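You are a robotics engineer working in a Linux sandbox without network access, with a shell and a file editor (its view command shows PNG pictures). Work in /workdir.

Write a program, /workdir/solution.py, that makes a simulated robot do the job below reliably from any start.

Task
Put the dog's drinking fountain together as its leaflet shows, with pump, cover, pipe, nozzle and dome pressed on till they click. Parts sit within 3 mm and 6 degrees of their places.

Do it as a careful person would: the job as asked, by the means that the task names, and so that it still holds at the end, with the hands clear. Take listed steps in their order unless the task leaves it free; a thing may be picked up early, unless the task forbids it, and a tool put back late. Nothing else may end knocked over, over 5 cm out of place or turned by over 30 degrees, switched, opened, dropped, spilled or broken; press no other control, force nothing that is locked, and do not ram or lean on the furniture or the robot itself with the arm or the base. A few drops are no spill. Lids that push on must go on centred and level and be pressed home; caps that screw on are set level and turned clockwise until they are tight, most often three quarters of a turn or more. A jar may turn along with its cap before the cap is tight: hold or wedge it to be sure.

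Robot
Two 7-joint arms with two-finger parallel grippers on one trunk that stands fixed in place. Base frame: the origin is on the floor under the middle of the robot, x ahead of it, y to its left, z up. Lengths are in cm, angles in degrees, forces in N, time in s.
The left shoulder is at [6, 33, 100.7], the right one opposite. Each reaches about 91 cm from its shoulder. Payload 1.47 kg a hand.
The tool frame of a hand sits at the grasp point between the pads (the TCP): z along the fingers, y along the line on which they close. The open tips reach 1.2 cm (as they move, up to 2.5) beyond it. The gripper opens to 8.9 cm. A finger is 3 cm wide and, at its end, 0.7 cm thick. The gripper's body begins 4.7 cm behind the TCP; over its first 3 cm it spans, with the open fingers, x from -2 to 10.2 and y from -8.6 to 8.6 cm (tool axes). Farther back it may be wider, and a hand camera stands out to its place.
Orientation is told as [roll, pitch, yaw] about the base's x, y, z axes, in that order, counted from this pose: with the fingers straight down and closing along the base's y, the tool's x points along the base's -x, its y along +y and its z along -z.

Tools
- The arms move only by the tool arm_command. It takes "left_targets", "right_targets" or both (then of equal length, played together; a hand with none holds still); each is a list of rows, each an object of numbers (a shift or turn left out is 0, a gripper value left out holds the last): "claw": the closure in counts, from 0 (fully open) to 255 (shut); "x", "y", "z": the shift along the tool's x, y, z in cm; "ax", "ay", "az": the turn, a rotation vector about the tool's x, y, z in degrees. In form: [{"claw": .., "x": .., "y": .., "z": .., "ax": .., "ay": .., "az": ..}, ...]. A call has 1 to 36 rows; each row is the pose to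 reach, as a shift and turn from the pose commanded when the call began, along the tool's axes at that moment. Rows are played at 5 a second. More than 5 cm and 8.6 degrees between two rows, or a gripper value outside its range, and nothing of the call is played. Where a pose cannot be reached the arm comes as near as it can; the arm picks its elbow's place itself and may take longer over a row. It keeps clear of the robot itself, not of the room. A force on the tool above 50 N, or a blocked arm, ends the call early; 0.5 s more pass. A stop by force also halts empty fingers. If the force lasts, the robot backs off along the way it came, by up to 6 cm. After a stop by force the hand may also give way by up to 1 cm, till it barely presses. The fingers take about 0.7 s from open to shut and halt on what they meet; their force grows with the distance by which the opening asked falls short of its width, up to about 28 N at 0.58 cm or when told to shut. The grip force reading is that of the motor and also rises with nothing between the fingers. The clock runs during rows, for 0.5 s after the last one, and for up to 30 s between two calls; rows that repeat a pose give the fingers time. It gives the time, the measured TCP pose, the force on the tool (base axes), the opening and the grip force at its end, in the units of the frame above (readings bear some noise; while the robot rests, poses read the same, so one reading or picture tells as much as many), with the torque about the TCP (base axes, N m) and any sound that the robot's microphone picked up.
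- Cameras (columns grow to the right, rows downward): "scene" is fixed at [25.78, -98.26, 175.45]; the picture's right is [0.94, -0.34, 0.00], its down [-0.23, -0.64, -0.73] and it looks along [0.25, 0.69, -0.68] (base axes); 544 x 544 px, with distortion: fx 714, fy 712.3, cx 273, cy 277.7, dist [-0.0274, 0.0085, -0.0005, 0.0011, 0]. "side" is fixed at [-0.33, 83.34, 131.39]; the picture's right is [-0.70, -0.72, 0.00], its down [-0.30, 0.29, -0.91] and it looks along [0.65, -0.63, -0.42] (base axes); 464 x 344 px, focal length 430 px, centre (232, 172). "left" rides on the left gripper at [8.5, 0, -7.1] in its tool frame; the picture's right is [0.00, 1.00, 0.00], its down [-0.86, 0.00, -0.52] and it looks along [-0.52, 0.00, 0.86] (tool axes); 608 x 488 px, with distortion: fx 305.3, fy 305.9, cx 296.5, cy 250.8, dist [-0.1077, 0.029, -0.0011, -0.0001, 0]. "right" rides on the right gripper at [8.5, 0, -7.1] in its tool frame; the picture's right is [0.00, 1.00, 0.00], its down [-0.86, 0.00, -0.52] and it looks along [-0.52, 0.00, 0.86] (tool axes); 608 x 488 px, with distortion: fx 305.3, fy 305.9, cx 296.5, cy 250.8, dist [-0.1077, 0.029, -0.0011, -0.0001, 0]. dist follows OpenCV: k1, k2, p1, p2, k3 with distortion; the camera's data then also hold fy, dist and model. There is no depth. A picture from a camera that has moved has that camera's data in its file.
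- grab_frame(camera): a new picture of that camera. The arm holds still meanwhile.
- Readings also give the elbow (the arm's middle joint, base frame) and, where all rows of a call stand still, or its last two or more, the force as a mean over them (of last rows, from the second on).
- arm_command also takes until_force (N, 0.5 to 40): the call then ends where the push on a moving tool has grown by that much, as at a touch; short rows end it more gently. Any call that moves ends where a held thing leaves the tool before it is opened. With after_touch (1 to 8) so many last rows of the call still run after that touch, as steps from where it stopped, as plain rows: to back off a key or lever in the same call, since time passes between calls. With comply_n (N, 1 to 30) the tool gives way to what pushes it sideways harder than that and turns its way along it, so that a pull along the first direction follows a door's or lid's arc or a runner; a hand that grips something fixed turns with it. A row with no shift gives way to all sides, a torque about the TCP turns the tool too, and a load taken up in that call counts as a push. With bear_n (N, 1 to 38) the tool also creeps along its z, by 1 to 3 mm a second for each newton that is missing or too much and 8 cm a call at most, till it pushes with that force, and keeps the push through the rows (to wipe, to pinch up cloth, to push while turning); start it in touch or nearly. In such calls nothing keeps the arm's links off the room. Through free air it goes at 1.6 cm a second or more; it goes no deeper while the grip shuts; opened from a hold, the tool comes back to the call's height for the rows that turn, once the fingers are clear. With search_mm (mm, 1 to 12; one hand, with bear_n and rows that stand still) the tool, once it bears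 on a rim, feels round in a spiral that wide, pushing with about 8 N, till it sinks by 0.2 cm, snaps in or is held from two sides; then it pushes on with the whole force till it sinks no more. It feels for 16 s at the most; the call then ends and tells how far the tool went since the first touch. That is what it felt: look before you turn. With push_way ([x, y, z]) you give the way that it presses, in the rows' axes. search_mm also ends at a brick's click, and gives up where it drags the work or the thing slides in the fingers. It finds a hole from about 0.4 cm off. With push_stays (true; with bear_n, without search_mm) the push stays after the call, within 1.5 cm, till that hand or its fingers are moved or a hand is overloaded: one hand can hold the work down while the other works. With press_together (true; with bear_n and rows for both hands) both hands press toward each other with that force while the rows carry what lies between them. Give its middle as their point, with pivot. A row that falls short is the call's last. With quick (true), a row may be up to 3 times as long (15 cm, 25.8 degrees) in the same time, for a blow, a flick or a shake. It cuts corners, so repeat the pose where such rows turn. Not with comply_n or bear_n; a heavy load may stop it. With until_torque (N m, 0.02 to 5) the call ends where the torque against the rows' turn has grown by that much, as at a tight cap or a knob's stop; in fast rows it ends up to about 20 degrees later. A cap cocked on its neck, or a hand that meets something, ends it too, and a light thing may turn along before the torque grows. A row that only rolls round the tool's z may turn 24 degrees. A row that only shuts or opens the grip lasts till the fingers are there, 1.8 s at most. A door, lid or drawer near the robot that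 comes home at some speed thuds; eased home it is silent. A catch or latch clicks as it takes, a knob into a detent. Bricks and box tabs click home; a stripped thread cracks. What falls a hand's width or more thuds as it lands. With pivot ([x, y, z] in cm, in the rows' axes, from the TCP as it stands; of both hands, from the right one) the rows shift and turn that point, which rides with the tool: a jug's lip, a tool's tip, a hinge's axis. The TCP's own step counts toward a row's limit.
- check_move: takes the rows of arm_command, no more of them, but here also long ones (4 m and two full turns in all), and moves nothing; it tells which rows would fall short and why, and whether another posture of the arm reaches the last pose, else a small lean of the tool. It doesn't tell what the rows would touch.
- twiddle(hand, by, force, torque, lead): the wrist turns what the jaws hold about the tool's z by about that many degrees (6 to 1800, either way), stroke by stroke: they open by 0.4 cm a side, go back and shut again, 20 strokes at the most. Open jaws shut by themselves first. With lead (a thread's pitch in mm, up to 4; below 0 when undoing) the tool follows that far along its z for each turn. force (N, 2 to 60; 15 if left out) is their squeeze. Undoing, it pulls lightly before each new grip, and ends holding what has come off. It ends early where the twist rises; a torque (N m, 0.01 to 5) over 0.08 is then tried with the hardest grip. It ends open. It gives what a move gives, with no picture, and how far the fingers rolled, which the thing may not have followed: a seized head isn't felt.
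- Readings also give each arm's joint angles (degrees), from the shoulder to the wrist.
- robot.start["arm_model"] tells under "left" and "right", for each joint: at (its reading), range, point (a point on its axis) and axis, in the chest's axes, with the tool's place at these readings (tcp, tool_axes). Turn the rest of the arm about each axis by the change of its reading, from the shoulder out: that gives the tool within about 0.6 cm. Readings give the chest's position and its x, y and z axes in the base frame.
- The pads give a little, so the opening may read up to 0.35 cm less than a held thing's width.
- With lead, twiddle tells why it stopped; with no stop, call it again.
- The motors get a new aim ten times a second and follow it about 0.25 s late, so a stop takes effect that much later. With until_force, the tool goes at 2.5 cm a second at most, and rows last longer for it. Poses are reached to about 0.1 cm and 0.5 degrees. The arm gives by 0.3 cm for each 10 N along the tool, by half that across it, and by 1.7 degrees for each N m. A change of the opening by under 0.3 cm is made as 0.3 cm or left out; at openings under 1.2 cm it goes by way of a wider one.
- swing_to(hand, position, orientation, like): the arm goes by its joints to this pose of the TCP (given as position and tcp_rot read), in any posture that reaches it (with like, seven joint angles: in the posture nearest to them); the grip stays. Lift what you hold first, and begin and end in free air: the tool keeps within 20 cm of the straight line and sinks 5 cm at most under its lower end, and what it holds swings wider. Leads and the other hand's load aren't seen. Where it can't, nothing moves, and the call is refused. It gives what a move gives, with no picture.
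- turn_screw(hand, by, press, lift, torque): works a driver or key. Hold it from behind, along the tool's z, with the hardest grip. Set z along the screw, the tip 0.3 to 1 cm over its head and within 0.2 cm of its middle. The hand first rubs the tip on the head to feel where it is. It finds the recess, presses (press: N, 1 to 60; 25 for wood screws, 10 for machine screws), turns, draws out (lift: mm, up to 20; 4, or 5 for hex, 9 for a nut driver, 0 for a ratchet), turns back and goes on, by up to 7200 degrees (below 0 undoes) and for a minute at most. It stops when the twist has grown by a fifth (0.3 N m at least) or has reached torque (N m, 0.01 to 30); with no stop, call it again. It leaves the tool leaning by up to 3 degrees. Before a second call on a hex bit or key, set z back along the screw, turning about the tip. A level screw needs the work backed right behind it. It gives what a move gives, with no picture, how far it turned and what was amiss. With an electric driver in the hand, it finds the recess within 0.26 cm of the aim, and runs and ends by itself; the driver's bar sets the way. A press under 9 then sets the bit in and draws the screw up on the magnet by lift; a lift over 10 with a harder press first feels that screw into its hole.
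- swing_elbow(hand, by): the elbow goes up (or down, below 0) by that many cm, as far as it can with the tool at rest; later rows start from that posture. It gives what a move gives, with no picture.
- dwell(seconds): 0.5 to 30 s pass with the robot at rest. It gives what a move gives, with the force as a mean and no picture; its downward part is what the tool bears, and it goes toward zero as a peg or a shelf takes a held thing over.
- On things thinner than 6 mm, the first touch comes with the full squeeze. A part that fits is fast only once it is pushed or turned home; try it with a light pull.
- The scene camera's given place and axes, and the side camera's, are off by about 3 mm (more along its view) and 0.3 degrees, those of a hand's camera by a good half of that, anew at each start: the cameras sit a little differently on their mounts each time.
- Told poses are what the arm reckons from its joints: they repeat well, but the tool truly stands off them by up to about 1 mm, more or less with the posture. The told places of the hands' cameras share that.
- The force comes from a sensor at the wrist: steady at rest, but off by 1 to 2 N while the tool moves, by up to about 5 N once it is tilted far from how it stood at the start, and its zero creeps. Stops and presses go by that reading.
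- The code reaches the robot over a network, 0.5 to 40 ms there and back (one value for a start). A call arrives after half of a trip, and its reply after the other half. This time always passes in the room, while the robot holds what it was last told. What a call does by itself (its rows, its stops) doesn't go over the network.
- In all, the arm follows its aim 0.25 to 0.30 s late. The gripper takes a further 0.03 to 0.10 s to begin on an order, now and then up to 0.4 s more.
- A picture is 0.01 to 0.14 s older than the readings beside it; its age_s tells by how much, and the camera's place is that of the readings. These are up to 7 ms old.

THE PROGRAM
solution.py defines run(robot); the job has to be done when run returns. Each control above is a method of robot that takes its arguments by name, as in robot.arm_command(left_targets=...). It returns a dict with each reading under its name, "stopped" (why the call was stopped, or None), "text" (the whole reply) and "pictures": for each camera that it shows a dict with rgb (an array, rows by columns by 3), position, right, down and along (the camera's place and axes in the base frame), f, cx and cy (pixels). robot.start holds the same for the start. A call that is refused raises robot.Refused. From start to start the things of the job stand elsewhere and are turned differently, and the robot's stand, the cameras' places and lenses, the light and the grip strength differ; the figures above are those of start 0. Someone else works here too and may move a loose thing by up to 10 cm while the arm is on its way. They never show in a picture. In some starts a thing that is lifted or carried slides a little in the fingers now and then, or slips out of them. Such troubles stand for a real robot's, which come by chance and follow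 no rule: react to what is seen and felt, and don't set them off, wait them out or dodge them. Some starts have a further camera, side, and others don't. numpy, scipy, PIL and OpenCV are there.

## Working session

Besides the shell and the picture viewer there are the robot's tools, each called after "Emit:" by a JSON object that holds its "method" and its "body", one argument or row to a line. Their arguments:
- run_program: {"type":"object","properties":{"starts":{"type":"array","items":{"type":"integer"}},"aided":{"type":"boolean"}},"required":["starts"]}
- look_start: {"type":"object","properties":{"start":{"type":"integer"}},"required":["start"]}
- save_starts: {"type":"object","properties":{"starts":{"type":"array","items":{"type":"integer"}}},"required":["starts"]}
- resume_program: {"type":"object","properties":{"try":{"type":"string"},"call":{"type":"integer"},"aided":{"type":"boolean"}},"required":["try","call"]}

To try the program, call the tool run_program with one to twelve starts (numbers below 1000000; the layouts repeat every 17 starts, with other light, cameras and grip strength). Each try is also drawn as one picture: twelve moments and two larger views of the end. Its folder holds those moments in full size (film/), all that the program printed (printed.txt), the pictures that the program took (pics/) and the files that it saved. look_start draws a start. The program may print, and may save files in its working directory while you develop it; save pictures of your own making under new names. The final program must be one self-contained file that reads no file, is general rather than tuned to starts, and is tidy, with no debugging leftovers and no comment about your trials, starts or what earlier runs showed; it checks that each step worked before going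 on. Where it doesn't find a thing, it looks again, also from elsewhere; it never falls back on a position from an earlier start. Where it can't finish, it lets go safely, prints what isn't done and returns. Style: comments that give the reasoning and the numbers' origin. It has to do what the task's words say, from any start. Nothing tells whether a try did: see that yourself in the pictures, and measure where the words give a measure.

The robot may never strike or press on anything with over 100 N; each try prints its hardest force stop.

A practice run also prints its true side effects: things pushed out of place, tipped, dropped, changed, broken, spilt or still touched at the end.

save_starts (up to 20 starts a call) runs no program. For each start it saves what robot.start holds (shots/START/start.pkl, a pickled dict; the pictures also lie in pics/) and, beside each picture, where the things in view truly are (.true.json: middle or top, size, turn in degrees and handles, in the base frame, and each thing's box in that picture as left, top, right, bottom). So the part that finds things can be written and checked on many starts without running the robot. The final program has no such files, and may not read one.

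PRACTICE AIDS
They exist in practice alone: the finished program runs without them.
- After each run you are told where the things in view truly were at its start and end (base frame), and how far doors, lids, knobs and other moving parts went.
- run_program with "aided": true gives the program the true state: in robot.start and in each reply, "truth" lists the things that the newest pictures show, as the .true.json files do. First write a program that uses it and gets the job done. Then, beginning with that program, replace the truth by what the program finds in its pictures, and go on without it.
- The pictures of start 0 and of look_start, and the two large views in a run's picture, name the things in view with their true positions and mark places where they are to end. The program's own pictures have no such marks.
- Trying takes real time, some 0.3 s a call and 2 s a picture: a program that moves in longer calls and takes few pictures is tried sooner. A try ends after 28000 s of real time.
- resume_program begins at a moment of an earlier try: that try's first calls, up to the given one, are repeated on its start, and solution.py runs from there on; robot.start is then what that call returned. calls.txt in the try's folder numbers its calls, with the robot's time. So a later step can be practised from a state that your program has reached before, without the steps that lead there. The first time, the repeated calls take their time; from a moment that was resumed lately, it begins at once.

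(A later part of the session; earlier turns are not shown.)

```bash
cd /workdir; cat src/0_head.py src/a_geometry.py src/b_parts.py
```

```text
"""Puts the dog's drinking fountain together as its leaflet shows."""
from contextlib import suppress
from dataclasses import dataclass
from functools import cache
from itertools import product

import cv2
import numpy as np
from scipy import ndimage
from scipy.spatial.transform import Rotation

# ---------------------------------------------------------------------------------------------
# Poses are 4 x 4 matrices in the base frame; lengths are in cm and angles in degrees.
# ---------------------------------------------------------------------------------------------

X, Y, Z = np.eye(3)


def shift(*by):
    pose = np.eye(4)
    pose[:3, 3] = by
    return pose


def turn(vector):
    """The rotation about `vector` by its length."""
    pose = np.eye(4)
    pose[:3, :3] = Rotation.from_rotvec(vector, degrees=True).as_matrix()
    return pose


def raised(pose, by):
    return shift(0, 0, by) @ pose


def place_of(poses):
    return poses[..., :3, 3]


def carry(poses, points):
    moved = points @ poses[..., :3, :3].swapaxes(-1, -2)
    return moved + (place_of(poses) if poses.ndim == 2 else place_of(poses)[..., None, :])


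def inverse(pose):
    return np.linalg.inv(pose)


def rotation_of(pose):
    return Rotation.from_matrix(pose[:3, :3]).as_rotvec(degrees=True)


def length(vectors):
    return np.linalg.norm(vectors, axis=-1)


def unit(vectors):
    return vectors / np.maximum(length(vectors), 1e-9)[..., None]


def apart(a, b):
    """The level distance between two places."""
    return length(np.asarray(a)[..., :2] - np.asarray(b)[..., :2])


def gap(a, b):
    """The distance and the angle between two poses."""
    return np.array([length(place_of(a) - place_of(b)), length(rotation_of(inverse(a) @ b))])


def nearest(poses, pose):
    return poses[np.abs(poses - pose).sum((1, 2)).argmin()]


def lattice(span, step, *axes):
    """Shifts of up to `span` along the given axes."""
    steps = np.arange(-round(span / step), round(span / step) + 1) * step
    return np.array(list(product(steps, repeat=len(axes)))) @ np.array(axes)


def bearing(vectors):
    return np.degrees(np.arctan2(vectors[..., 1], vectors[..., 0]))


def heading(angle):
    return np.array([np.cos(np.radians(angle)), np.sin(np.radians(angle)), 0.0])


def wrap(angle, period=360):
    return (angle + period / 2) % period - period / 2


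def angle_between(a, b):
    return np.degrees(np.arccos(np.clip(unit(a) @ unit(b), -1, 1)))


def tipping(a, b):
    """The smallest rotation that takes direction a to direction b."""
    return turn(unit(np.cross(a, b)) * angle_between(a, b))


def arc(radius, first, last, count):
    return [tuple(radius * heading(a)[:2]) for a in np.linspace(first, last, count)]


def rounded(width, depth, radius):
    """The outline of a rectangle about the origin, with rounded corners."""
    inner = np.array([width, depth]) / 2 - radius
    return [tuple(inner * np.sign(heading(a + 45)[:2]) + point)
            for a in range(0, 360, 90) for point in arc(radius, a, a + 90, 4)]


# ---------------------------------------------------------------------------------------------
# Solids. Each tells what lies inside it, which edges an eye sees on it, and points of its skin.
# ---------------------------------------------------------------------------------------------

class Outline:
    """A counter-clockwise polygon from which a solid is swept."""
    CELL = 0.02

    def __init__(self, corners):
        self.corners = np.array(corners, float)
        self.sides = np.roll(self.corners, -1, 0) - self.corners
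        self.normals = unit(self.sides)[:, ::-1] * [1, -1]
        before, after = unit(np.roll(self.sides, 1, 0)), unit(self.sides)
        self.bends = np.degrees(np.arctan2(before[:, 0] * after[:, 1] - before[:, 1] * after[:, 0],
                                           (before * after).sum(1)))
        self.origin = self.corners.min(0) - 5 * self.CELL
        cells = np.round((self.corners - self.origin) / self.CELL).astype(np.int32)
        filled = cv2.fillPoly(np.zeros(cells.max(0)[::-1] + 5, np.uint8), [cells], 1)
        # Shrunk a little, so that a line of sight may graze the solid.
        self.filled = cv2.erode(filled, np.ones((5, 5), np.uint8)) > 0

    def holds(self, a, b):
        rows, columns = self.filled.shape
        return self.filled[np.clip(((b - self.origin[1]) / self.CELL + 0.5).astype(int), 0, rows - 1),
                           np.clip(((a - self.origin[0]) / self.CELL + 0.5).astype(int), 0, columns - 1)]

    def walk(self, step):
        """Points along the outline, and the side that each lies on."""
        counts = np.ceil(length(self.sides) / step).astype(int)
        side = np.repeat(np.arange(len(counts)), counts)
        share = np.concatenate([(np.arange(n) + 0.5) / n for n in counts])
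        return self.corners[side] + share[:, None] * self.sides[side], side


class Solid:
    """Its ridges are rows of: point, direction, and the normals of the two faces that meet."""
    STEP = 0.3

    def edges(self, eye):
        """Points and directions of the edges that face the eye, and which are contours."""
        points, directions, first, second = self.ridges.transpose(1, 0, 2)
        facing = [((eye - points) * normals).sum(1) > 0 for normals in (first, second)]
        contour = facing[0] != facing[1]
        shown = contour | facing[0] & ((first * second).sum(1) < 0.82)
        return points[shown], directions[shown], contour[shown]


class Lathe(Solid):
    """An outline of (radius, height) corners swept round the z axis. A third number is a corner's chamfer."""

    def __init__(self, *corners):
        points = np.array([corner[:2] for corner in corners], float)
        self.outline = outline = Outline([
            points[k] + unit(points[(k + side) % len(points)] - points[k]) * sum(corner[2:])
            for k, corner in enumerate(corners) for side in (-1, 1)[:len(corner) - 1]])
        self.ridges = np.concatenate([
            np.stack([self.ring(corner, radius), self.ring(None, radius),
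                      self.ring(outline.normals[k - 1], radius), self.ring(outline.normals[k], radius)], 1)
            for k, corner in enumerate(outline.corners) for radius in corner[:1]
            if radius > 0 and outline.bends[k] > 0])
        points, side = outline.walk(self.STEP)
        self.skin, self.normals = (
            np.concatenate([self.ring(v, r) for v, r in zip(vectors, points[:, 0]) if r > 0])
            for vectors in (points, outline.normals[side]))
        steep = (outline.normals[side, 0] > 0.1) & (points[:, 0] > 0)
        self.walls = points[steep], unit(outline.sides)[side[steep]], outline.normals[side[steep]]

    def ring(self, vector, radius):
        """A (radial, upward) vector, or the tangent, at even steps round a circle."""
        count = max(24, int(2 * np.pi * radius / self.STEP))
        angles = np.arange(count) * 2 * np.pi / count
        return self.swept((1, 0), angles + np.pi / 2) if vector is None else self.swept(vector, angles)

    @staticmethod
    def swept(vector, angles):
        radial, upward = np.transpose(vector)
        return np.stack([radial * np.cos(angles), radial * np.sin(angles), upward + 0 * angles], 1)

    def holds(self, points):
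        return self.outline.holds(np.hypot(points[..., 0], points[..., 1]), points[..., 2])

    def edges(self, eye):
        """Adds the lines along which the sight grazes the round walls."""
        points, sides, normals = self.walls
        cosine = (points[:, 0] - normals[:, 1] / normals[:, 0] * (eye[2] - points[:, 1])) / (length(eye[:2]) + 1e-6)
        grazed = np.abs(cosine) < 1
        found = [super().edges(eye)]
        for sign in (-1, 1):
            angles = np.radians(bearing(eye)) + sign * np.arccos(cosine[grazed])
            found.append((self.swept(points[grazed], angles), self.swept(sides[grazed], angles), grazed[grazed]))
        return tuple(np.concatenate(column) for column in zip(*found))


class Prism(Solid):
    """An outline of (x, y) corners drawn up from one height to another."""

    def __init__(self, corners, bottom, top):
        self.outline = outline = Outline(corners)
        self.bottom, self.top = bottom, top
        points, side = outline.walk(self.STEP)
        normals, directions = (np.c_[v, np.zeros(len(v))] for v in (outline.normals, unit(outline.sides)))
        heights = np.arange(bottom + self.STEP / 2, top, self.STEP)
        grid = np.mgrid[tuple(slice(low + self.STEP / 2, high, self.STEP) for low, high in
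                              zip(outline.corners.min(0), outline.corners.max(0)))].reshape(2, -1).T
        ends = ((bottom, -Z), (top, Z))
        self.ridges = np.array(
            [[(*p, z), directions[k], normals[k], up] for z, up in ends for p, k in zip(points, side)]
            + [[(*outline.corners[k], z), Z, normals[k - 1], normals[k]]
               for k in np.flatnonzero(outline.bends > 0) for z in heights])
        self.skin, self.normals = np.array(
            [[(*p, z), up] for z, up in ends for p in grid[outline.holds(*grid.T)]]
            + [[(*p, z), normals[k]] for z in heights for p, k in zip(points, side)]).transpose(1, 0, 2)

    def holds(self, points):
        return (self.outline.holds(points[..., 0], points[..., 1])
                & (points[..., 2] > self.bottom + 0.04) & (points[..., 2] < self.top - 0.04))


def tube(inner, outer, bottom, top, *chamfer):
    return Lathe((inner, bottom), (outer, bottom, *chamfer), (outer, top, *chamfer), (inner, top))


class Body:
    """Solids that move as one. Its own frame has the origin under its foot and z up."""

    def __init__(self, *solids):
        self.solids = solids
        # Shuffled, so that the first few points stand for all.
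        skin = np.concatenate([np.c_[solid.skin, solid.normals] for solid in solids])
        self.skin, self.normals = np.hsplit(np.random.default_rng(0).permutation(skin), 2)
        self.corners = np.concatenate([s.ridges[:, 0] for s in solids])
        self.height = self.corners[:, 2].max()
        self.radius = length(self.corners[:, :2]).max()
        self.middle = (self.corners.min(0) + self.corners.max(0)) / 2
        self.reach = length(self.corners - self.middle).max()

    def edges(self, eye):
        return tuple(np.concatenate(column) for column in zip(*(s.edges(eye) for s in self.solids)))

    def hides(self, points, eye):
        """Which points the body hides from the eye: the sight lines are followed through it."""
        ways = unit(eye - points)
        abreast = ((self.middle - points) * ways).sum(1)
        passing = (length(points + abreast[:, None] * ways - self.middle) < self.reach) & (abreast > -self.reach)
        steps = np.maximum(abreast[passing, None] + np.arange(-self.reach, self.reach, 0.15), 0.1)
        samples = points[passing, None] + steps[..., None] * ways[passing, None]
        hidden = np.zeros(len(points), bool)
        for solid in self.solids:
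            hidden[passing] |= solid.holds(samples).any(1)
        return hidden


# ---------------------------------------------------------------------------------------------
# The fountain's parts. All sizes are those of the product, as measured on the parts themselves.
# ---------------------------------------------------------------------------------------------

@dataclass(frozen=True, eq=False)
class Kind:
    name: str
    colour: str
    body: Body
    seat: float = 0.0       # height of its foot over the basin's foot when it is in place
    entry: float = 0.0      # how far it travels along what guides it before it is home
    drop: float = 0.0       # how much of that it may slide by itself, where the hand has no room to follow
    clicks: bool = False
    give: float = 0.0       # how far it yields to a light touch of about 2 N
    wall: tuple = ()        # the round wall that the fingers take: radius, bottom and top
    face: tuple = ()        # where the fingertips press it home: their opening, and the point between them
    repeat: int = 0         # it looks the same after this turn about its axis; 0 for round things
    reversible: bool = False
    leans: tuple = ()       # the angles of its axis from the vertical when it rests on its side
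    clarity: float = 1.0    # how well its edges show, against those of a plain ring
    holes: float = 0.0      # the share of it through which, or mirrored in which, the table can show


def bar(first, last, width, angle, bottom, top):
    """A thin upright wall along a radius."""
    along, across = heading(angle)[:2], heading(angle + 90)[:2] * width / 2
    return Prism([first * along - across, last * along - across, last * along + across, first * along + across],
                 bottom, top)


BASIN = Kind("basin", "blue", Body(
    Lathe((0, 0), (8.6, 0), (10.28, 6.13), (9.9, 6.25), (8.3, 0.6), (0, 0.6)),
    Lathe((1.75, 0.3), (2.6, 0.3), (2.6, 1.6, 0.15), (1.75, 1.6, 0.15))))
STAND_TOP = 0.8
STAND = Kind("peg stand", "pale", Body(
    Prism(rounded(19, 7, 1.0), 0, STAND_TOP), Lathe((0, 0.4), (0.5, 0.4), (0.5, 3.8), (0, 3.8))), repeat=180)
PUMP = Kind("pump", "black", Body(
    Lathe((0, 0), (1.7, 0, 0.1), (1.7, 2.55), (1.4, 2.55), (1.4, 3.2, 0.12), (0.73, 3.2, 0.12), (0.73, 1.5), (0, 1.5))),
    seat=0.6, entry=1.0, clicks=True, wall=(1.7, 0, 2.5), face=(1.4, 3.2 * Z), leans=(90,))
IMPELLER = Kind("impeller", "pale", Body(
    Lathe((0, 0), (0.68, 0, 0.1), (0.68, 1.6), (1.1, 1.6), (1.1, 1.85), (0, 1.85)),
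    *(bar(-1.1, 1.1, 0.18, angle, 1.75, 2.5) for angle in (0, 60, 120))),
    seat=2.2, entry=1.6, drop=0.6, wall=(1.1, 1.2, 2.5), face=(0, 2.5 * Z), repeat=60, leans=(77, 90), clarity=0.5)
COVER = Kind("pump cover", "green", Body(
    Lathe((1.45, 0), (1.7, 0), (1.7, 2.0, 0.13), (0.58, 2.0), (0.58, 3.2, 0.12), (0.39, 3.2), (0.39, 1.7), (1.45, 1.7))),
    seat=3.2, entry=0.6, clicks=True, wall=(1.7, 0, 2.0), face=(0, 3.2 * Z), leans=(90, 132), clarity=0.85)
FOAM = Kind("foam sleeve", "yellow", Body(tube(1.75, 2.6, 0, 3.4, 0.2)),
            seat=1.6, entry=3.6, drop=3.6, give=0.5, wall=(2.6, 0, 3.4), face=(3.9, 3.4 * Z), reversible=True,
            leans=(90,))
PIPE = Kind("riser pipe", "pale", Body(tube(0.62, 0.9, 0, 8.6, 0.1)),
            seat=5.2, entry=1.2, clicks=True, wall=(0.9, 0, 8.6), face=(0.7, 8.6 * Z), reversible=True, leans=(90,),
            clarity=0.85)
TOWER = Kind("slotted tower", "pale", Body(tube(2.7, 3.0, 0, 8.0)),
             seat=0.6, entry=4.4, drop=0.7, wall=(3.0, 0, 8.0), face=(5.0, 8.0 * Z), reversible=True, leans=(90,))
HOLDER = Kind("filter holder", "teal", Body(
    Lathe((0.95, 0.8), (2.3, 0.8), (2.3, 0), (2.6, 0), (2.6, 0.8), (5.76, 0.8, 0.15), (5.76, 3.0), (5.48, 3.0),
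          (5.48, 1.1), (1.33, 1.1), (1.33, 3.0, 0.1), (0.95, 3.0)),
    bar(1.15, 5.65, 0.3, 0, 0.95, 2.8), bar(1.15, 5.65, 0.3, 180, 0.95, 2.8)),
    seat=7.8, entry=5.2, wall=(1.33, 1.1, 3.0), face=(3.6, 1.1 * Z), repeat=180)
FILTER = Kind("charcoal filter", "black", Body(
    Prism(arc(5.36, 3, 177, 25) + arc(1.57, 169.7, 10.3, 9), 0, 1.63)),
    seat=8.9, entry=1.9, drop=1.55, face=(0, 3.2 * Y + 1.7 * Z), repeat=360, reversible=True)
PLATE = Kind("steel plate", "pale", Body(
    Lathe((0.95, 0.8), (5.9, 0.8), (5.9, 0), (6.2, 0), (6.2, 1.1, 0.15), (1.5, 1.1), (1.5, 2.4, 0.1), (0.95, 2.4))),
    seat=10.0, entry=3.0, wall=(1.5, 1.1, 2.4), face=(4.0, 1.1 * Z), holes=0.45)
NOZZLE = Kind("nozzle", "orange", Body(
    Lathe((0.93, 0, 0.12), (1.3, 0), (1.3, 2.2, 0.13), (0.6, 2.2), (0.6, 3.2, 0.12), (0, 3.2), (0, 1.2), (0.93, 1.2))),
    seat=12.6, entry=1.2, clicks=True, wall=(1.3, 0, 2.2), face=(0, 3.2 * Z), leans=(90, 125), clarity=0.75)
DOME = Kind("dome", "pale", Body(
    Lathe((0.63, 0), (2.4, 0), (2.4, 1.0), (2.25, 1.4), (1.8, 1.75), (1.0, 2.0), (0, 2.1), (0, 1.1), (0.63, 1.1))),
    seat=14.8, entry=1.0, clicks=True, wall=(2.4, 0, 1.0), face=(0, 2.1 * Z))

# The leaflet's steps 2 to 12; step 1 is the basin, which already stands on the table.
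ORDER = (PUMP, IMPELLER, COVER, FOAM, PIPE, TOWER, HOLDER, FILTER, FILTER, PLATE, NOZZLE, DOME)


def width_of(kind):
    """What the fingers close on. A filter is taken from its straight face to its arc, 1.6 cm beside its middle."""
    return 2 * kind.wall[0] if kind.wall else 4.8


@dataclass(eq=False)
class Thing:
    kind: Kind
    pose: np.ndarray
    score: float = 0.0
    perched: bool = False   # it has stuck above its seat, at a height that was felt

    @property
    def middle(self):
        return carry(self.pose, self.kind.body.middle)

    @property
    def axis(self):
        return self.pose[:3, 2]


# ---------------------------------------------------------------------------------------------
# The hand, in its tool frame; outlines as measured on the gripper.
# ---------------------------------------------------------------------------------------------

SHOULDER = np.array([6, 33, 100.7])     # the left one
WIDEST = 8.88
PAD_WIDTH, PAD_LENGTH, PAD_CORNER = 3.1, 4.0, 0.5
PAD = Body(Prism(np.array(rounded(PAD_WIDTH, PAD_LENGTH, PAD_CORNER)) - [0, PAD_LENGTH / 2], 0.2, 0.72),
           Prism(np.array(rounded(2.9, 3.75, 0.35)) - [0, PAD_LENGTH / 2], 0.02, 0.2))
LINKS = Body(Prism([(0.7, -0.9), (0.7, -4.2), (1.35, -4.2), (1.35, -0.9)], -0.95, 0.95),
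             Prism([(0.2, -4.0), (0.0, -5.5), (0.2, -7.2), (1.7, -7.2), (1.7, -4.0)], -1.5, 1.5),
             Prism([(1.6, -4.2), (1.6, -7.2), (3.2, -8.8), (4.2, -7.9), (4.2, -6.7)], -0.8, 0.8))
PALM = Body(Prism([(-1.9, -4.7), (-2.0, -7.7), (-3.8, -14), (-3.8, -17), (3.8, -17), (3.8, -14), (2.4, -4.7)], -3.8, 3.8),
            Prism([(-1.7, -4.7), (-1.9, -12), (2.4, -12), (2.1, -4.7)], -5.3, 5.3),
            Prism([(-5.8, -8.1), (-5.8, -12.5), (-3, -12.5), (-3, -8.1)], -1.9, 1.9))
CAMERA = Body(Prism([(9.3, -6.6), (7.4, -7.8), (3.6, -12), (3.6, -13), (9.2, -10.3), (11.2, -8.9)], -1.5, 1.5))
FLANGE = Body(tube(0, 4.5, -28, -17))
CAMERA_PLACE = np.array([8.5, 0, -7.1])


def tip_of(opening):
    """How far the fingertips reach beyond the TCP: the fingers swing on links."""
    return float(np.interp(opening, [0, 0.8, 1.9, 3.7, 5.4, 7.2, 8.9], [2.4, 2.47, 2.5, 2.43, 2.18, 1.79, 1.2]))


def hand_bodies(opening):
    """The hand's bodies with their poses: first the two pads, last the camera."""
    fingers = [turn(Z * angle) @ shift(0, -opening / 2, tip_of(opening)) @ turn(X * 90) for angle in (0, 180)]
    return ([(PAD, pose) for pose in fingers] + [(LINKS, pose @ turn(Y * -90)) for pose in fingers]
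            + [(PALM, turn(X * 90)), (CAMERA, turn(X * 90))])
```

```bash
cd /workdir; cat src/f_plan.py
```

```text
# ---------------------------------------------------------------------------------------------
# Planning: which arm takes a part, how, and whether it is set down on the way.
# All approaches are vertical, so a hand that is clear of the height map has a clear way there.
# ---------------------------------------------------------------------------------------------

PICK_GAP, RELEASE_GAP = 1.5, 1.1    # how much wider than a part the fingers are as they come and as they go
LIFT = 5.0                          # the straight way up from the table: enough to draw the pipe off its peg
TURNS = np.array([turn(Z * angle) for angle in range(0, 360, 15)])
# The underside of the wrist, a ball of 6 cm, with 1 cm to spare.
WRIST = np.array([(x, y, -np.sqrt(49 - x * x - y * y)) for x, y, _ in lattice(6, 2, X, Y) if x * x + y * y < 49])


def pad_outline(tool, opening):
    """Points round the pad, brought into the plane midway between the fingers."""
    x, z = PAD.solids[0].outline.walk(0.05)[0].T
    return carry(tool, np.c_[x, 0 * x, z + tip_of(opening)])


def lowered_to(height, tool, opening):
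    return raised(tool, height - pad_outline(tool, opening)[:, 2].min())


def hold_of(pad, lines, bottom, top):
    """The pads touch along upright lines; the length of the shortest."""
    spans = [np.clip(pad[np.abs(pad[:, 0] - x) < 0.04, 2], bottom, top) for x in lines]
    return min(np.ptp(span) if len(span) else 0 for span in spans)


def wall_grasps(kind):
    """Across a round wall, at any angle to the axis that the part's ways of resting call for."""
    (_, bottom, top), width = kind.wall, width_of(kind)
    tilts = [10, 19, 27, 33, 40, 50, 60] + [75, 90, 110, 130] * bool(kind.leans)
    for tilt, ahead, depth in product([0, *tilts, *np.negative(tilts)], (0, 0.25, 0.5, 0.9), (0.75, 1.15, 1.6, 2.2, 3)):
        tool = shift(ahead * np.sign(tilt), 0, 0) @ leaning(0, tilt) @ shift(0, 0, -tip_of(width))
        tool = lowered_to(top - depth, tool, width)
        # The part may turn out to stand 0.3 cm off, either way.
        hold = hold_of(pad_outline(tool, width), (-0.3, 0.3), bottom, top)
        if hold > 0.45 and (tilt or not ahead):
            yield tool, 0.6 / hold


def filter_grasps():
    top, width = 1.7, width_of(FILTER)      # its full height, with the rounded edge
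    for side, azimuth in product((1, -1), (0, 180)):
        # Square on. A pad over the notch would wedge in it, so the pads lie beside it, and their
        # inner corners have to be on the filter, or its arc is squeezed out from under them.
        for tilt, depth in product((0, 8, 13, 20, 35), (0.7, 0.95, 1.12, 1.45)):
            tool = lowered_to(top - depth, leaning(azimuth, tilt), width)
            pad = pad_outline(tool, width)
            corners = carry(tool, np.array([[x, 0, tip_of(width) - PAD_CORNER] for x in (-1.05, 1.05)]))
            if corners[np.argmin(side * corners[:, 0]), 2] < top - 0.13:
                inner = (side * pad[pad[:, 2] < top, 0]).min()
                yield shift(side * (1.55 - inner), 0.3 + width / 2, 0) @ tool, 0.5 / depth + tilt / 60
        # Aslant, from the arc to a corner of the notch: to fetch one that lies far off and broadside on.
        for slant, tilt in product((30, 45), (25, 35, 45)):
            corner = carry(turn(Z * -side * slant), np.array([-side * 1.57, 0.3, 0]))
            tool = lowered_to(0.25, leaning(azimuth, tilt), 5.4 - corner[1])
            pad = pad_outline(tool, 5.4 - corner[1])
            aside = -corner[0] - side * (side * pad[pad[:, 2] < top, 0]).max()
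            if hold_of(pad + aside * X, (0, corner[0]), 0, top) > 0.6:
                yield turn(Z * side * slant) @ shift(aside, (5.4 + corner[1]) / 2, 0) @ tool, 2.0


@cache
def grasps(kind):
    """Tool poses in a part's own frame, and for each a cost that grows as the hold gets shorter."""
    return tuple(np.array(column) for column in zip(*(wall_grasps(kind) if kind.wall else filter_grasps())))


@cache
def hand_skin(width, spread):
    """Points all over a hand that is to close on `width`, and the height each has to keep over what lies below.

    The pads are there twice, opened and all but closed; the third array marks the latter.
    """
    pieces = [(*piece, spread, False) for piece in hand_bodies(width + spread) + [(FLANGE, np.eye(4))]]
    pieces += [(*pad, 0.3, True) for pad in hand_bodies(width + 0.3)[:2] if spread]
    rows = []
    for body, pose, wider, closed in pieces:
        if body is PAD:
            # The tips swing forward as the fingers close.
            cloud, spacing = carry(raised(pose, tip_of(width) - tip_of(width + wider)), body.corners), 0.3
        else:
            cloud, spacing = carry(pose, np.r_[body.corners, body.skin]), 2.0 if body is FLANGE else 1.2
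        thinned = cloud[np.unique(np.round(cloud / spacing), axis=0, return_index=True)[1]]
        rows += [(point, 0.2 if body is PAD else 0.6, int(closed)) for point in thinned]
    return tuple(np.array(column) for column in zip(*rows))


class Room:
    """What a hand has to keep clear of. It may come close to the fountain's parts; other things cost extra.

    The part that is to be `taken` is only in the way while the fingers are open.
    """
    BERTHS = ((0.6, 0.8), (1.2, 0.4), (2.0, 0.2))   # a sideways distance, and the cost of going nearer

    def __init__(self, scene, taken=(), without=()):
        others = scene.heights([t for t in scene.stack[:1] + scene.loose if t not in [*taken, *without]], with_foreign=True)
        around = np.maximum(np.maximum(others, scene.heights(scene.stack[1:])), scene.level)
        self.heights = np.maximum(around, scene.heights(taken))
        self.layers = np.dstack([self.heights, around])
        self.berths = [(widened(others, distance), cost) for distance, cost in self.BERTHS]

    def shortfall(self, tools, fingers):
        """How much higher the hand would have to be."""
        skin, margins, closed = hand_skin(*fingers)
        points = carry(tools, skin)
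        return (self.layers[(*cells(points), closed)] + margins - points[..., 2]).max(-1)

    def cost(self, tools, fingers, slack):
        cost = np.where(self.shortfall(tools, fingers) <= slack, 0, np.inf)
        points = carry(tools[cost == 0], hand_skin(*fingers)[0][::2])
        below = cells(points)
        cost[cost == 0] = sum(extra * (heights[below] > points[..., 2]).any(1) for heights, extra in self.berths)
        return cost

    def wrist_cost(self, wrists):
        points = wrists[..., None, :] + WRIST
        return np.where((self.heights[cells(points)] < points[..., 2]).all(-1), 0, np.inf)


@dataclass
class Site:
    """The poses in which a part is or may be put, and how the hand has to come and go there."""
    room: Room
    poses: np.ndarray
    fingers: tuple          # the width that they close on, and how much wider they open
    lift: float = LIFT      # the height of the vertical approach
    slack: float = 0.0      # how much higher the hand may stop
    is_seat: bool = False


class Planner:
    DETOUR = 1.0    # the cost of setting a part down on the way
    EASY = 2.2      # a direct way that costs less is taken without looking for others

    def __init__(self, arms, scene):
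        self.arms, self.scene = arms, scene
        self.failed = []    # arms with tool poses that they could not reach
        self.tried = []     # the grasps that have been tried on the present part; another is preferred

    def effort(self, arm, tools, lift, reserve):
        """An upright hand near the middle of its range sees best and reaches most truly.

        With a `reserve` of 1 the limits leave room for what only shows once the part is in the hand;
        below 0 they eat into the margins, as a last resort.
        """
        tilt = np.degrees(np.arccos(np.clip(-tools[..., 2, 2], -1, 1)))
        twist, stretch, above = np.abs(arm.twist(tools)), arm.stretch(tools), arm.stretch(raised(tools, lift))
        cost = (tilt / 50 + np.maximum(tilt - 35, 0) / 25 + twist / 400 + np.maximum(twist - 135, 0) / 50
                + np.maximum(np.maximum(stretch, above) - 61.5, 0) / 5 + np.maximum(32 - stretch, 0) / 10
                + np.maximum(-tools[..., 2, 0], 0))     # the camera hangs under the hand
        possible = ((tilt < 68 - 6 * reserve) & (twist < 168 - 6 * reserve) & (stretch > 22)
                    & (np.maximum(stretch + 0.5, above) < STRAIGHT - 0.2 - 0.7 * reserve))
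        for pose in (pose for other, pose in self.failed if other is arm):
            possible &= (length(place_of(tools) - place_of(pose)) > 3) | (
                np.abs(tools[..., :3, :3] - pose[:3, :3]).max((-1, -2)) > 0.22)
        return np.where(possible, cost, np.inf)

    def ways(self, site, tools, reserve=1):
        """For each arm and grasp, the least cost of working at a site, and the part's pose for it."""
        hands = site.poses[:, None] @ tools
        costs = np.array([self.effort(arm, hands, site.lift, reserve) + site.room.wrist_cost(arm.wrist(hands))
                          for arm in self.arms])
        for k in range(len(hands)):
            possible = np.isfinite(costs[:, k]).any(0)
            costs[:, k, possible] += site.room.cost(hands[k, possible], site.fingers, site.slack + 0.3 * (1 - reserve))
        return costs.min(1), site.poses[costs.argmin(1)]

    def site_of(self, thing):
        kind, pose = thing.kind, thing.pose
        if is_lying(thing):
            # Rolled so that in one of the turns the fingers close level.
            pose = shift(*place_of(pose)) @ turn(Z * bearing(thing.axis)) @ turn(Y * lean_of(thing))
        poses = pose @ (TURNS if kind.wall else TURNS[:1])
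        if kind.reversible and is_lying(thing):
            poses = np.r_[poses, poses @ shift(0, 0, kind.body.height) @ turn(Y * 180)]
        return Site(Room(self.scene, [thing]), poses, (width_of(kind), PICK_GAP))

    def seat(self, kind):
        stack = self.scene.stack
        poses = raised(stack[0].pose, kind.seat) @ TURNS
        if kind is FILTER and stack[-1].kind is HOLDER:
            poses = raised(stack[-1].pose, FILTER.seat - HOLDER.seat) @ TURNS[::12]
        elif kind is FILTER:
            poses = stack[-1].pose @ TURNS[12:13]
        lift = max(thing.kind.seat + thing.kind.body.height for thing in stack) + 1.2 - kind.seat
        return Site(Room(self.scene), poses, (width_of(kind), RELEASE_GAP), lift, kind.drop, True)

    def stops(self, kind, lying, without=()):
        """For each of up to six free spots, at best such as both arms reach easily: its sites, upright first."""
        scene, room = self.scene, Room(self.scene, without=without)
        free = room_in(scene.top() & (room.heights <= scene.level + 0.01))
        farther = np.max([apart(GRID, arm.shoulder) for arm in self.arms], 0)
        merit = np.where(free > kind.body.reach + 2, np.minimum(free, kind.body.reach + 6) - 0.15 * farther, -np.inf)
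        # The heading of a filter, or of a part on its side, decides how it can be taken up again.
        groups = [TURNS @ resting(kind, 0)] if kind.wall else list(TURNS[:, None] @ resting(kind, 0))
        groups += [turned @ resting(kind, 90) @ TURNS[::12] for turned in TURNS[::2] if lying and kind.leans]
        for _ in range(6):
            if np.isinf(merit.max()):
                return
            spot = GRID[np.unravel_index(merit.argmax(), merit.shape)]
            merit[apart(GRID, spot) < 9] = -np.inf
            yield [Site(room, shift(*spot, scene.level) @ poses, (width_of(kind), PICK_GAP)) for poses in groups]

    def route(self, thing):
        """The first leg of the cheapest way to the seat, if any: the arm, the thing's pose and grasp, and where to."""
        tools, holds = grasps(thing.kind)
        holds = holds + sum(0.6 * (np.abs(tools - grasp).max((1, 2)) < 0.3) for grasp in self.tried)
        seat = self.seat(thing.kind)
        (here, poses), there = self.ways(self.site_of(thing), tools), self.ways(seat, tools)[0]
        if np.isinf(here.min()):
            here, poses = self.ways(self.site_of(thing), tools, reserve=-0.8)
        options = [(here + holds + there, seat)]
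        if options[0][0].min() > self.EASY:
            for sites in self.stops(thing.kind, lean_of(thing) > 25, without=[thing]):
                stays = [self.ways(site, tools)[0] for site in sites]
                onwards = [self.DETOUR + (stay + holds + there).min() for stay in stays]
                for site, stay, onward in zip(sites, stays, onwards):
                    by_upright = self.DETOUR + (stay + holds + stays[0]).min() + onwards[0]
                    options.append((here + holds + stay + min(onward, by_upright), site))
        costs, site = min(options, key=lambda option: option[0].min())
        arm, grasp = np.unravel_index(costs.argmin(), costs.shape)
        return (self.arms[arm], poses[arm, grasp], tools[grasp], site) if np.isfinite(costs.min()) else None

    def placing(self, arm, held, sites):
        """The best of the sites for a part that is held in this way, and the part's pose there."""
        index = self.arms.index(arm)
        options = [(costs[index, 0], site, poses[index, 0]) for site in sites
                   for costs, poses in [self.ways(site, inverse(held)[None], reserve=0)]]
        cost, site, pose = min(options, key=lambda option: option[0], default=(np.inf, None, None))
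        if np.isinf(cost):
            raise Trouble("there is no way to put it down as it is held")
        return site, pose

    def pressing(self, point, opening, preferred):
        """An arm and a tool pose with the lowest corners of the fingertips on a point of the fountain."""
        tools = [leaning(0, tilt) for tilt in (0, 8, 16, 24, 32)]
        pads = [pad_outline(tool, opening) for tool in tools]
        tools = np.array([shift(*-pad[pad[:, 2] < pad[:, 2].min() + 0.01].mean(0)) @ tool for tool, pad in zip(tools, pads)])
        # The tips are meant to touch, so their margin is given up.
        site = Site(Room(self.scene), shift(*point) @ TURNS, (opening, 0), lift=3, slack=0.35)
        costs, poses = self.ways(site, tools)
        costs += [[0 if arm is preferred else 0.35] for arm in self.arms]
        if np.isinf(costs.min()):
            raise Trouble("there is no way to press it home")
        arm, index = np.unravel_index(costs.argmin(), costs.shape)
        return self.arms[arm], poses[arm, index] @ tools[index]
```

```bash
cd /workdir; cat src/g_job.py
```

```text
# ---------------------------------------------------------------------------------------------
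# The job.
# ---------------------------------------------------------------------------------------------

USUAL_LEVEL = 74.0      # a table's usual height: a first guess, until the fingertips have felt it
# Large and coloured things are sought first; what they account for can't be mistaken for a small one.
SOUGHT = (BASIN, HOLDER, PLATE, STAND, FILTER, FILTER, TOWER, PIPE, FOAM, DOME, COVER, NOZZLE, PUMP, IMPELLER)
# What is tried in turn if a part sticks: shifts, and a lean about the pads' axis, which the camera sees worst.
# The chamfers catch a part from about 0.15 cm off, and a snug one wedges at a lean of 2 degrees.
HOPS = [(0 * X, lean) for lean in (0, 3, -3)] + [
    (radius * heading(angle), 0) for radius, count in ((0.22, 4), (0.42, 8)) for angle in np.arange(count) * 360 / count]
ATTEMPTS = 10


class Job:
    def __init__(self, robot):
        self.link = Link(robot)
        self.arms = [Arm(self.link, side) for side in ("left", "right")]
        self.arm = self.arms[0]     # the one at work; the other is parked
        self.scene = Scene(USUAL_LEVEL)
        self.planner = Planner(self.arms, self.scene)

    # Getting about.

    def use(self, arm):
        """Parks the other arm. An empty arm that is wound up is also unwound, at home where there is room for it."""
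        for each in sorted(self.arms, key=lambda each: each is arm):
            unwind = each.is_wound_up and not each.load
            if (unwind or each is not arm) and gap(each.pose, each.home)[0] > 2:
                self.travel(each, each.home)
            if unwind and each.is_wound_up:
                with suppress(Trouble):
                    each.unwind()
        self.arm = arm or self.arm

    def travel(self, arm, goal, opening=None):
        """Takes a hand to above a pose, keeping 3 cm beside and 1.5 cm over all that stands on the way.

        An empty hand also stays above the tallest part, in case that has been moved. A full one only stays
        above the basin's rim, so that a part that slips has not far to fall.
        """
        scene = self.scene
        floor = scene.level + (BASIN.body.height if arm.load else STAND_TOP + PIPE.body.height)
        heights = widened(np.maximum(scene.heights(scene.stack + scene.loose, with_foreign=True), floor), 3) + 1.5
        skin = [hand_skin(round(width), 0)[0] for width in (arm.opening, opening or 0)]
        skin = np.concatenate(skin + [carry(load.pose, load.kind.body.corners) for load in [arm.load] if load])
        way = np.array(arm.sweep(goal))
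        for _ in range(2):
            points = np.concatenate([carry(way, skin), arm.wrist(way)[:, None] + WRIST], 1)
            needed = way[:, 2, 3] + np.maximum((heights[cells(points)] - points[..., 2]).max(1), 0)
            needed = ndimage.maximum_filter1d(needed, 3)
            way[:, 2, 3] = np.minimum(np.maximum.accumulate(needed), np.maximum.accumulate(needed[::-1])[::-1])
            way = np.array([arm.within_reach(pose) for pose in way])
        if opening is not None and abs(opening - arm.opening) > 0.3:
            arm.move(way[0])
            arm.grip(opening)
        arm.move(*way)

    def reachable(self, arm, tool, lift):
        self.use(arm)
        if arm.can_reach(tool, lift):
            return True
        self.planner.failed.append((arm, tool))
        return False

    # Looking.

    def look(self):
        """A picture from where the hand is, by which the hold on the part in it is brought up to date."""
        arm = self.arm
        picture = arm.picture()
        if arm.load:
            arm.load = hold_in(picture, arm.load)
            if arm.load.score < FAIR / 2:
                raise Trouble("it is not in the fingers as it was taken")
            picture.add_to_hand(arm.load.kind.body, picture.tool @ arm.load.pose)
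        return picture

    def view(self, x, y, height):
        """A picture from above a place. The camera looks a little ahead, past the open fingers."""
        self.use(self.arms[int(y < 0)])
        eye = shift(x, y, self.scene.level + height) @ leaning(0, 39)
        self.travel(self.arm, self.arm.within_reach(eye @ shift(*-CAMERA_PLACE), margin=5), WIDEST)
        return self.look()

    def survey(self):
        """From 42 cm up, three pictures a side show all of the table that the arms reach, twice over."""
        scene, pictures = self.scene, []
        for arm in self.arms:
            own = [self.view(54, arm.sign * y, 42) for y in (52, 30, 8)]
            arm.mount = np.median([mount_error(picture) for picture in own], 0)
            arm.table_colour = table_colour(own, scene.level)
            for picture in own:
                picture.eye += picture.tool[:3, :3] @ arm.mount
                picture.sort_colours(arm.table_colour)
            pictures += own
        scene.map_table(pictures)
        for kind in SOUGHT:
            scene.search(kind, pictures, thorough=False)
        self.take_stock()
        if not scene.stack:
            raise Trouble("the basin is nowhere to be seen")
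        spot = next(self.planner.stops(PUMP, lying=False))[0].poses[0]
        scene.level += self.feel(place_of(spot), opening=0, span=2.0, force=3)
        for thing in scene.stack + scene.loose:
            thing.pose = scene.rested(thing)

    def missing(self):
        kinds = list(SOUGHT)
        for thing in self.scene.stack + self.scene.loose:
            kinds.remove(thing.kind)
        return kinds

    def take_stock(self):
        """Looks for all that is missing from closer by: where there is a lead, and else all over the table."""
        scene, visited = self.scene, []
        all_over = [(x, y) for y in (50, 30, 10, -10, -30, -50) for x in (54, 72)]
        while self.missing():
            spots = [lead for kind in self.missing() for lead in scene.leads.get(kind, [])] + all_over
            spots = [spot for spot in spots if all(apart(spot, other) > 4 for other in visited)]
            if not spots:
                break
            visited.append(spots[0])
            with suppress(Trouble):
                picture = self.view(np.clip(spots[0][0] - 5, 44, 74), spots[0][1], 24)
                scene.map_table([picture])
                for kind in self.missing():
                    scene.search(kind, [picture])
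        scene.leads.clear()

    def review(self, target=None):
        """Makes sure, before the hand goes down, that all in its sight is still where it was."""
        scene, picture = self.scene, self.look()
        gone = scene.sift(picture, target) + [basin for basin in scene.stack[:1] if scene.shows_gap(basin, picture)]
        if gone:
            raise Trouble(f"the {gone[0].kind.name} is no longer where it was")

    def look_round(self, place):
        """After a trouble: finds the fountain again, and sees what has moved round it and round a place."""
        scene = self.scene
        for spot in (scene.stack[0].middle, place):
            picture = self.view(np.clip(spot[0] - 6, 44, 74), spot[1], 34)
            if spot is not place:
                scene.locate_stack([picture])
            scene.sift(picture)

    # Handling.

    def pick(self, thing):
        """Takes a part up, and gives the site that it is to go to."""
        kind, planner = thing.kind, self.planner
        for _ in range(8):
            route = planner.route(thing)
            if not route or self.reachable(route[0], route[1] @ route[2], LIFT):
                break
            route = None
        if not route:
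            # It may have been seen wrongly, so it is sought anew.
            self.scene.doubt(thing)
            raise Trouble("there is no way to bring it to its place")
        arm, pose, grasp, onward = route
        planner.tried.append(grasp)
        self.travel(arm, pose @ grasp, WIDEST)
        # It is looked at from above, and again with the fingertips just over it.
        for stage in ("above", "close"):
            self.review(thing)
            site = planner.site_of(thing)
            pose = nearest(site.poses, pose)
            tool = pose @ grasp
            if angle_between(tool[:3, 2], arm.pose[:3, 2]) > 8 or site.room.shortfall(tool, site.fingers) > 0.65:
                raise Trouble("it has to be taken in another way")
            if stage == "above":
                arm.grip(sum(site.fingers))
                top = carry(thing.pose, kind.body.corners)[:, 2].max()
                tool = lowered_to(top + 1, tool, sum(site.fingers))
            if not arm.lower(tool):
                raise Trouble("the hand met something on its way down")
        # A soft part is squeezed by no more than it takes to carry it: about 3 N.
        arm.grip(width_of(kind) - 1.6 * kind.give if kind.give else 0)
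        if not -0.7 - kind.give < arm.opening - width_of(kind) < 0.4:
            self.scene.doubt(thing)
            arm.grip(sum(site.fingers))
            raise Trouble("the fingers did not close on it as they should")
        self.scene.lose(thing)
        shown = thing.pose if kind.repeat and not is_lying(thing) else pose
        arm.load = Thing(kind, inverse(raised(tool, arm.pose[2, 3] - tool[2, 3])) @ shown)
        arm.move(raised(arm.pose, LIFT), step=1.5)
        return onward

    def place_for(self, sites):
        """The best site and pose for the part in the hand that the arm agrees to."""
        arm = self.arm
        for _ in range(8):
            site, pose = self.planner.placing(arm, arm.load.pose, sites)
            if self.reachable(arm, pose @ inverse(arm.load.pose), site.lift):
                return site, pose
        raise Trouble("the arm does not reach its place")

    def release(self):
        arm = self.arm
        arm.grip(width_of(arm.load.kind) + RELEASE_GAP)
        arm.load = None
        arm.move(arm.within_reach(raised(arm.pose, 4)), step=1.5)

    def set_down(self, sites):
        """Puts the part in the hand on the table."""
        arm = self.arm
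        _, pose = self.place_for(sites)
        self.travel(arm, pose @ inverse(arm.load.pose))
        self.review()
        tool = pose @ inverse(arm.load.pose)
        if not arm.lower(raised(tool, 0.8)):
            raise Trouble("something is in the way on the table")
        arm.sink(raised(tool, -0.5))
        self.scene.loose.insert(0, Thing(arm.load.kind, pose))
        self.release()

    def fit(self):
        """Puts the part in the hand on the fountain."""
        arm, scene, kind = self.arm, self.scene, self.arm.load.kind
        site, pose = self.place_for([self.planner.seat(kind)])
        tool = raised(pose @ inverse(arm.load.pose), site.lift)
        # The part hides its seat from the camera, so the first look is from beside it.
        self.travel(arm, shift(*-heading(bearing(tool[:3, 0])) * (kind.body.radius + 2)) @ tool)
        pictures = []
        for lift in (site.lift, kind.entry + 1.2):
            pictures.append(self.look())
            if not scene.locate_stack(pictures):
                raise Trouble("the fountain is not to be seen")
            site = self.planner.seat(kind)
            pose = nearest(site.poses, pose)
            tool = pose @ inverse(arm.load.pose)
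            stop = max(0, site.room.shortfall(tool, site.fingers))
            if stop > kind.drop + 0.4:
                raise Trouble("as it is held now, the hand has no room")
            if lift == site.lift:
                self.travel(arm, raised(tool, lift))
                if not arm.lower(raised(tool, kind.entry + 1.2)):
                    raise Trouble("it met something above its place")
        try:
            if kind is FOAM:
                # While it is squeezed it is too oval to pass. Let go on the pump, it springs round and slides down.
                arm.sink(raised(tool, kind.entry))
                arm.grip(width_of(kind) + 0.15)
            elif not any(self.insert(shift(*hop) @ pose @ turn(arm.load.pose[1, :3] * lean), stop) for hop, lean in HOPS):
                raise Trouble("it does not go in")
            if kind is FILTER:
                # If its far end lands on the holder's divider, it swings in the fingers with no force to be felt.
                self.look()
                if 6 < angle_between((arm.pose @ arm.load.pose)[:3, 2], Z) < 174:
                    raise Trouble("it has caught on the holder")
        except Trouble:
            # What leaves the fingers right over its seat may well drop into it. The press will tell.
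            if arm.holds:
                raise
        scene.stack.append(Thing(kind, pose))
        self.release()

    def insert(self, pose, stop):
        """Feels the part in the hand down to `stop` above a pose. False if it sticks at the start of its guide."""
        arm, kind, clicks = self.arm, self.arm.load.kind, self.link.clicks
        tool = pose @ inverse(arm.load.pose)
        arm.move(raised(tool, kind.entry + 0.5))
        if not arm.sink(raised(tool, stop - 0.1)):
            arm.bear(13 if kind is NOZZLE else 6, tool[2, 3] + stop, clicks + 1)
        if kind is NOZZLE and self.link.clicks == clicks:
            # Its short bore wedges on the pipe, and forced from there it would end up aslant.
            arm.rock(carry(arm.pose @ arm.load.pose, kind.entry / 2 * Z))
        if not arm.holds:
            raise Trouble("it has left the fingers")
        if self.link.clicks > clicks or arm.pose[2, 3] - tool[2, 3] < max(stop + 0.25, kind.entry - 0.5, 0.7 * kind.entry):
            return True
        arm.move(raised(arm.pose, 0.4))
        return False

    def feel(self, point, opening, span, force, clicks=np.inf):
        """Sets the fingertips on a point and presses; gives how much higher than thought it is."""
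        for _ in range(8):
            arm, tool = self.planner.pressing(point, opening, self.arm)
            if self.reachable(arm, tool, 3):
                break
        self.travel(arm, raised(tool, span), opening)
        if arm.lower(raised(tool, span)) and not arm.sink(raised(tool, -span)):
            arm.bear(force, tool[2, 3] - span, clicks, steady=True)
        height = arm.pose[2, 3] - tool[2, 3]
        arm.move(raised(arm.pose, 1.5))
        return height

    def unclicked(self):
        return sum(thing.kind.clicks for thing in self.scene.stack) - self.link.clicks

    def press(self):
        """Presses the part that was put on last home. A push fit proves that by its click, another by its height."""
        thing = self.scene.stack[-1]
        kind = thing.kind
        opening, point = kind.face
        for _ in range(3):
            if kind.clicks and self.unclicked() <= 0:
                return
            # The push fits all lie in one line, so a press on the last also fastens any that has sprung loose.
            # The robot itself stops at 50 N.
            force, clicks = (44, self.link.clicks + self.unclicked()) if kind.clicks else (5, np.inf)
            height = self.feel(carry(thing.pose, point), opening, kind.entry / 2 + 0.3, force, clicks)
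            if height < -0.35 - kind.give or height < 0.3 and not kind.clicks:
                break
        if kind.clicks and self.unclicked() <= 0 or -0.35 - kind.give <= height < 0.3:
            return
        self.scene.lose(thing)
        if height > 0:
            self.scene.loose.insert(0, Thing(kind, raised(thing.pose, height), perched=True))
        raise Trouble(f"its top is {height:+.1f} cm off")

    def empty_hand(self):
        arm = self.arm
        if not arm.holds:
            arm.load = None
        if arm.load:
            self.set_down([site for sites in self.planner.stops(arm.load.kind, lying=True) for site in sites])

    def assemble(self, step):
        """One step of the leaflet, tried until it is done."""
        kind, scene, troubled = ORDER[step], self.scene, None
        self.planner.tried.clear()
        for _ in range(ATTEMPTS):
            try:
                self.empty_hand()
                if troubled is not None:
                    with suppress(Trouble):
                        self.look_round(troubled)
                while len(scene.stack) < step + 2:
                    self.take_stock()
                    if not scene.of_kind(kind):
                        raise Trouble("it is nowhere to be seen")
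                    site = self.pick(scene.of_kind(kind)[0])
                    self.fit() if site.is_seat else self.set_down([site])
                return self.press()
            except Trouble as trouble:
                print(f"The {kind.name}: {trouble}.")
                troubled = place_of(self.arm.pose)
                scene.leads.setdefault(kind, []).insert(0, troubled)
        raise Trouble(f"the {kind.name} could not be fitted")

    def leave(self):
        """Sets down what is still in the hand, if need be right where it is, and takes the hands away from the work."""
        for last_resort in (False, False, True):
            try:
                if last_resort and self.arm.holds:
                    self.arm.sink(lowered_to(self.scene.level, self.arm.pose, self.arm.opening))
                    self.release()
                self.empty_hand()
                return self.use(None)
            except Trouble as trouble:
                print(f"In leaving: {trouble}.")


def run(robot):
    job = Job(robot)
    try:
        job.survey()
        for step in range(len(ORDER)):
            job.assemble(step)
        if job.unclicked() > 0:
            raise Trouble("all parts are in place, but not every push fit has been heard to click")
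        print("The fountain is put together.")
    except Trouble as trouble:
        print(f"Not done: {trouble}.")
    job.leave()
```

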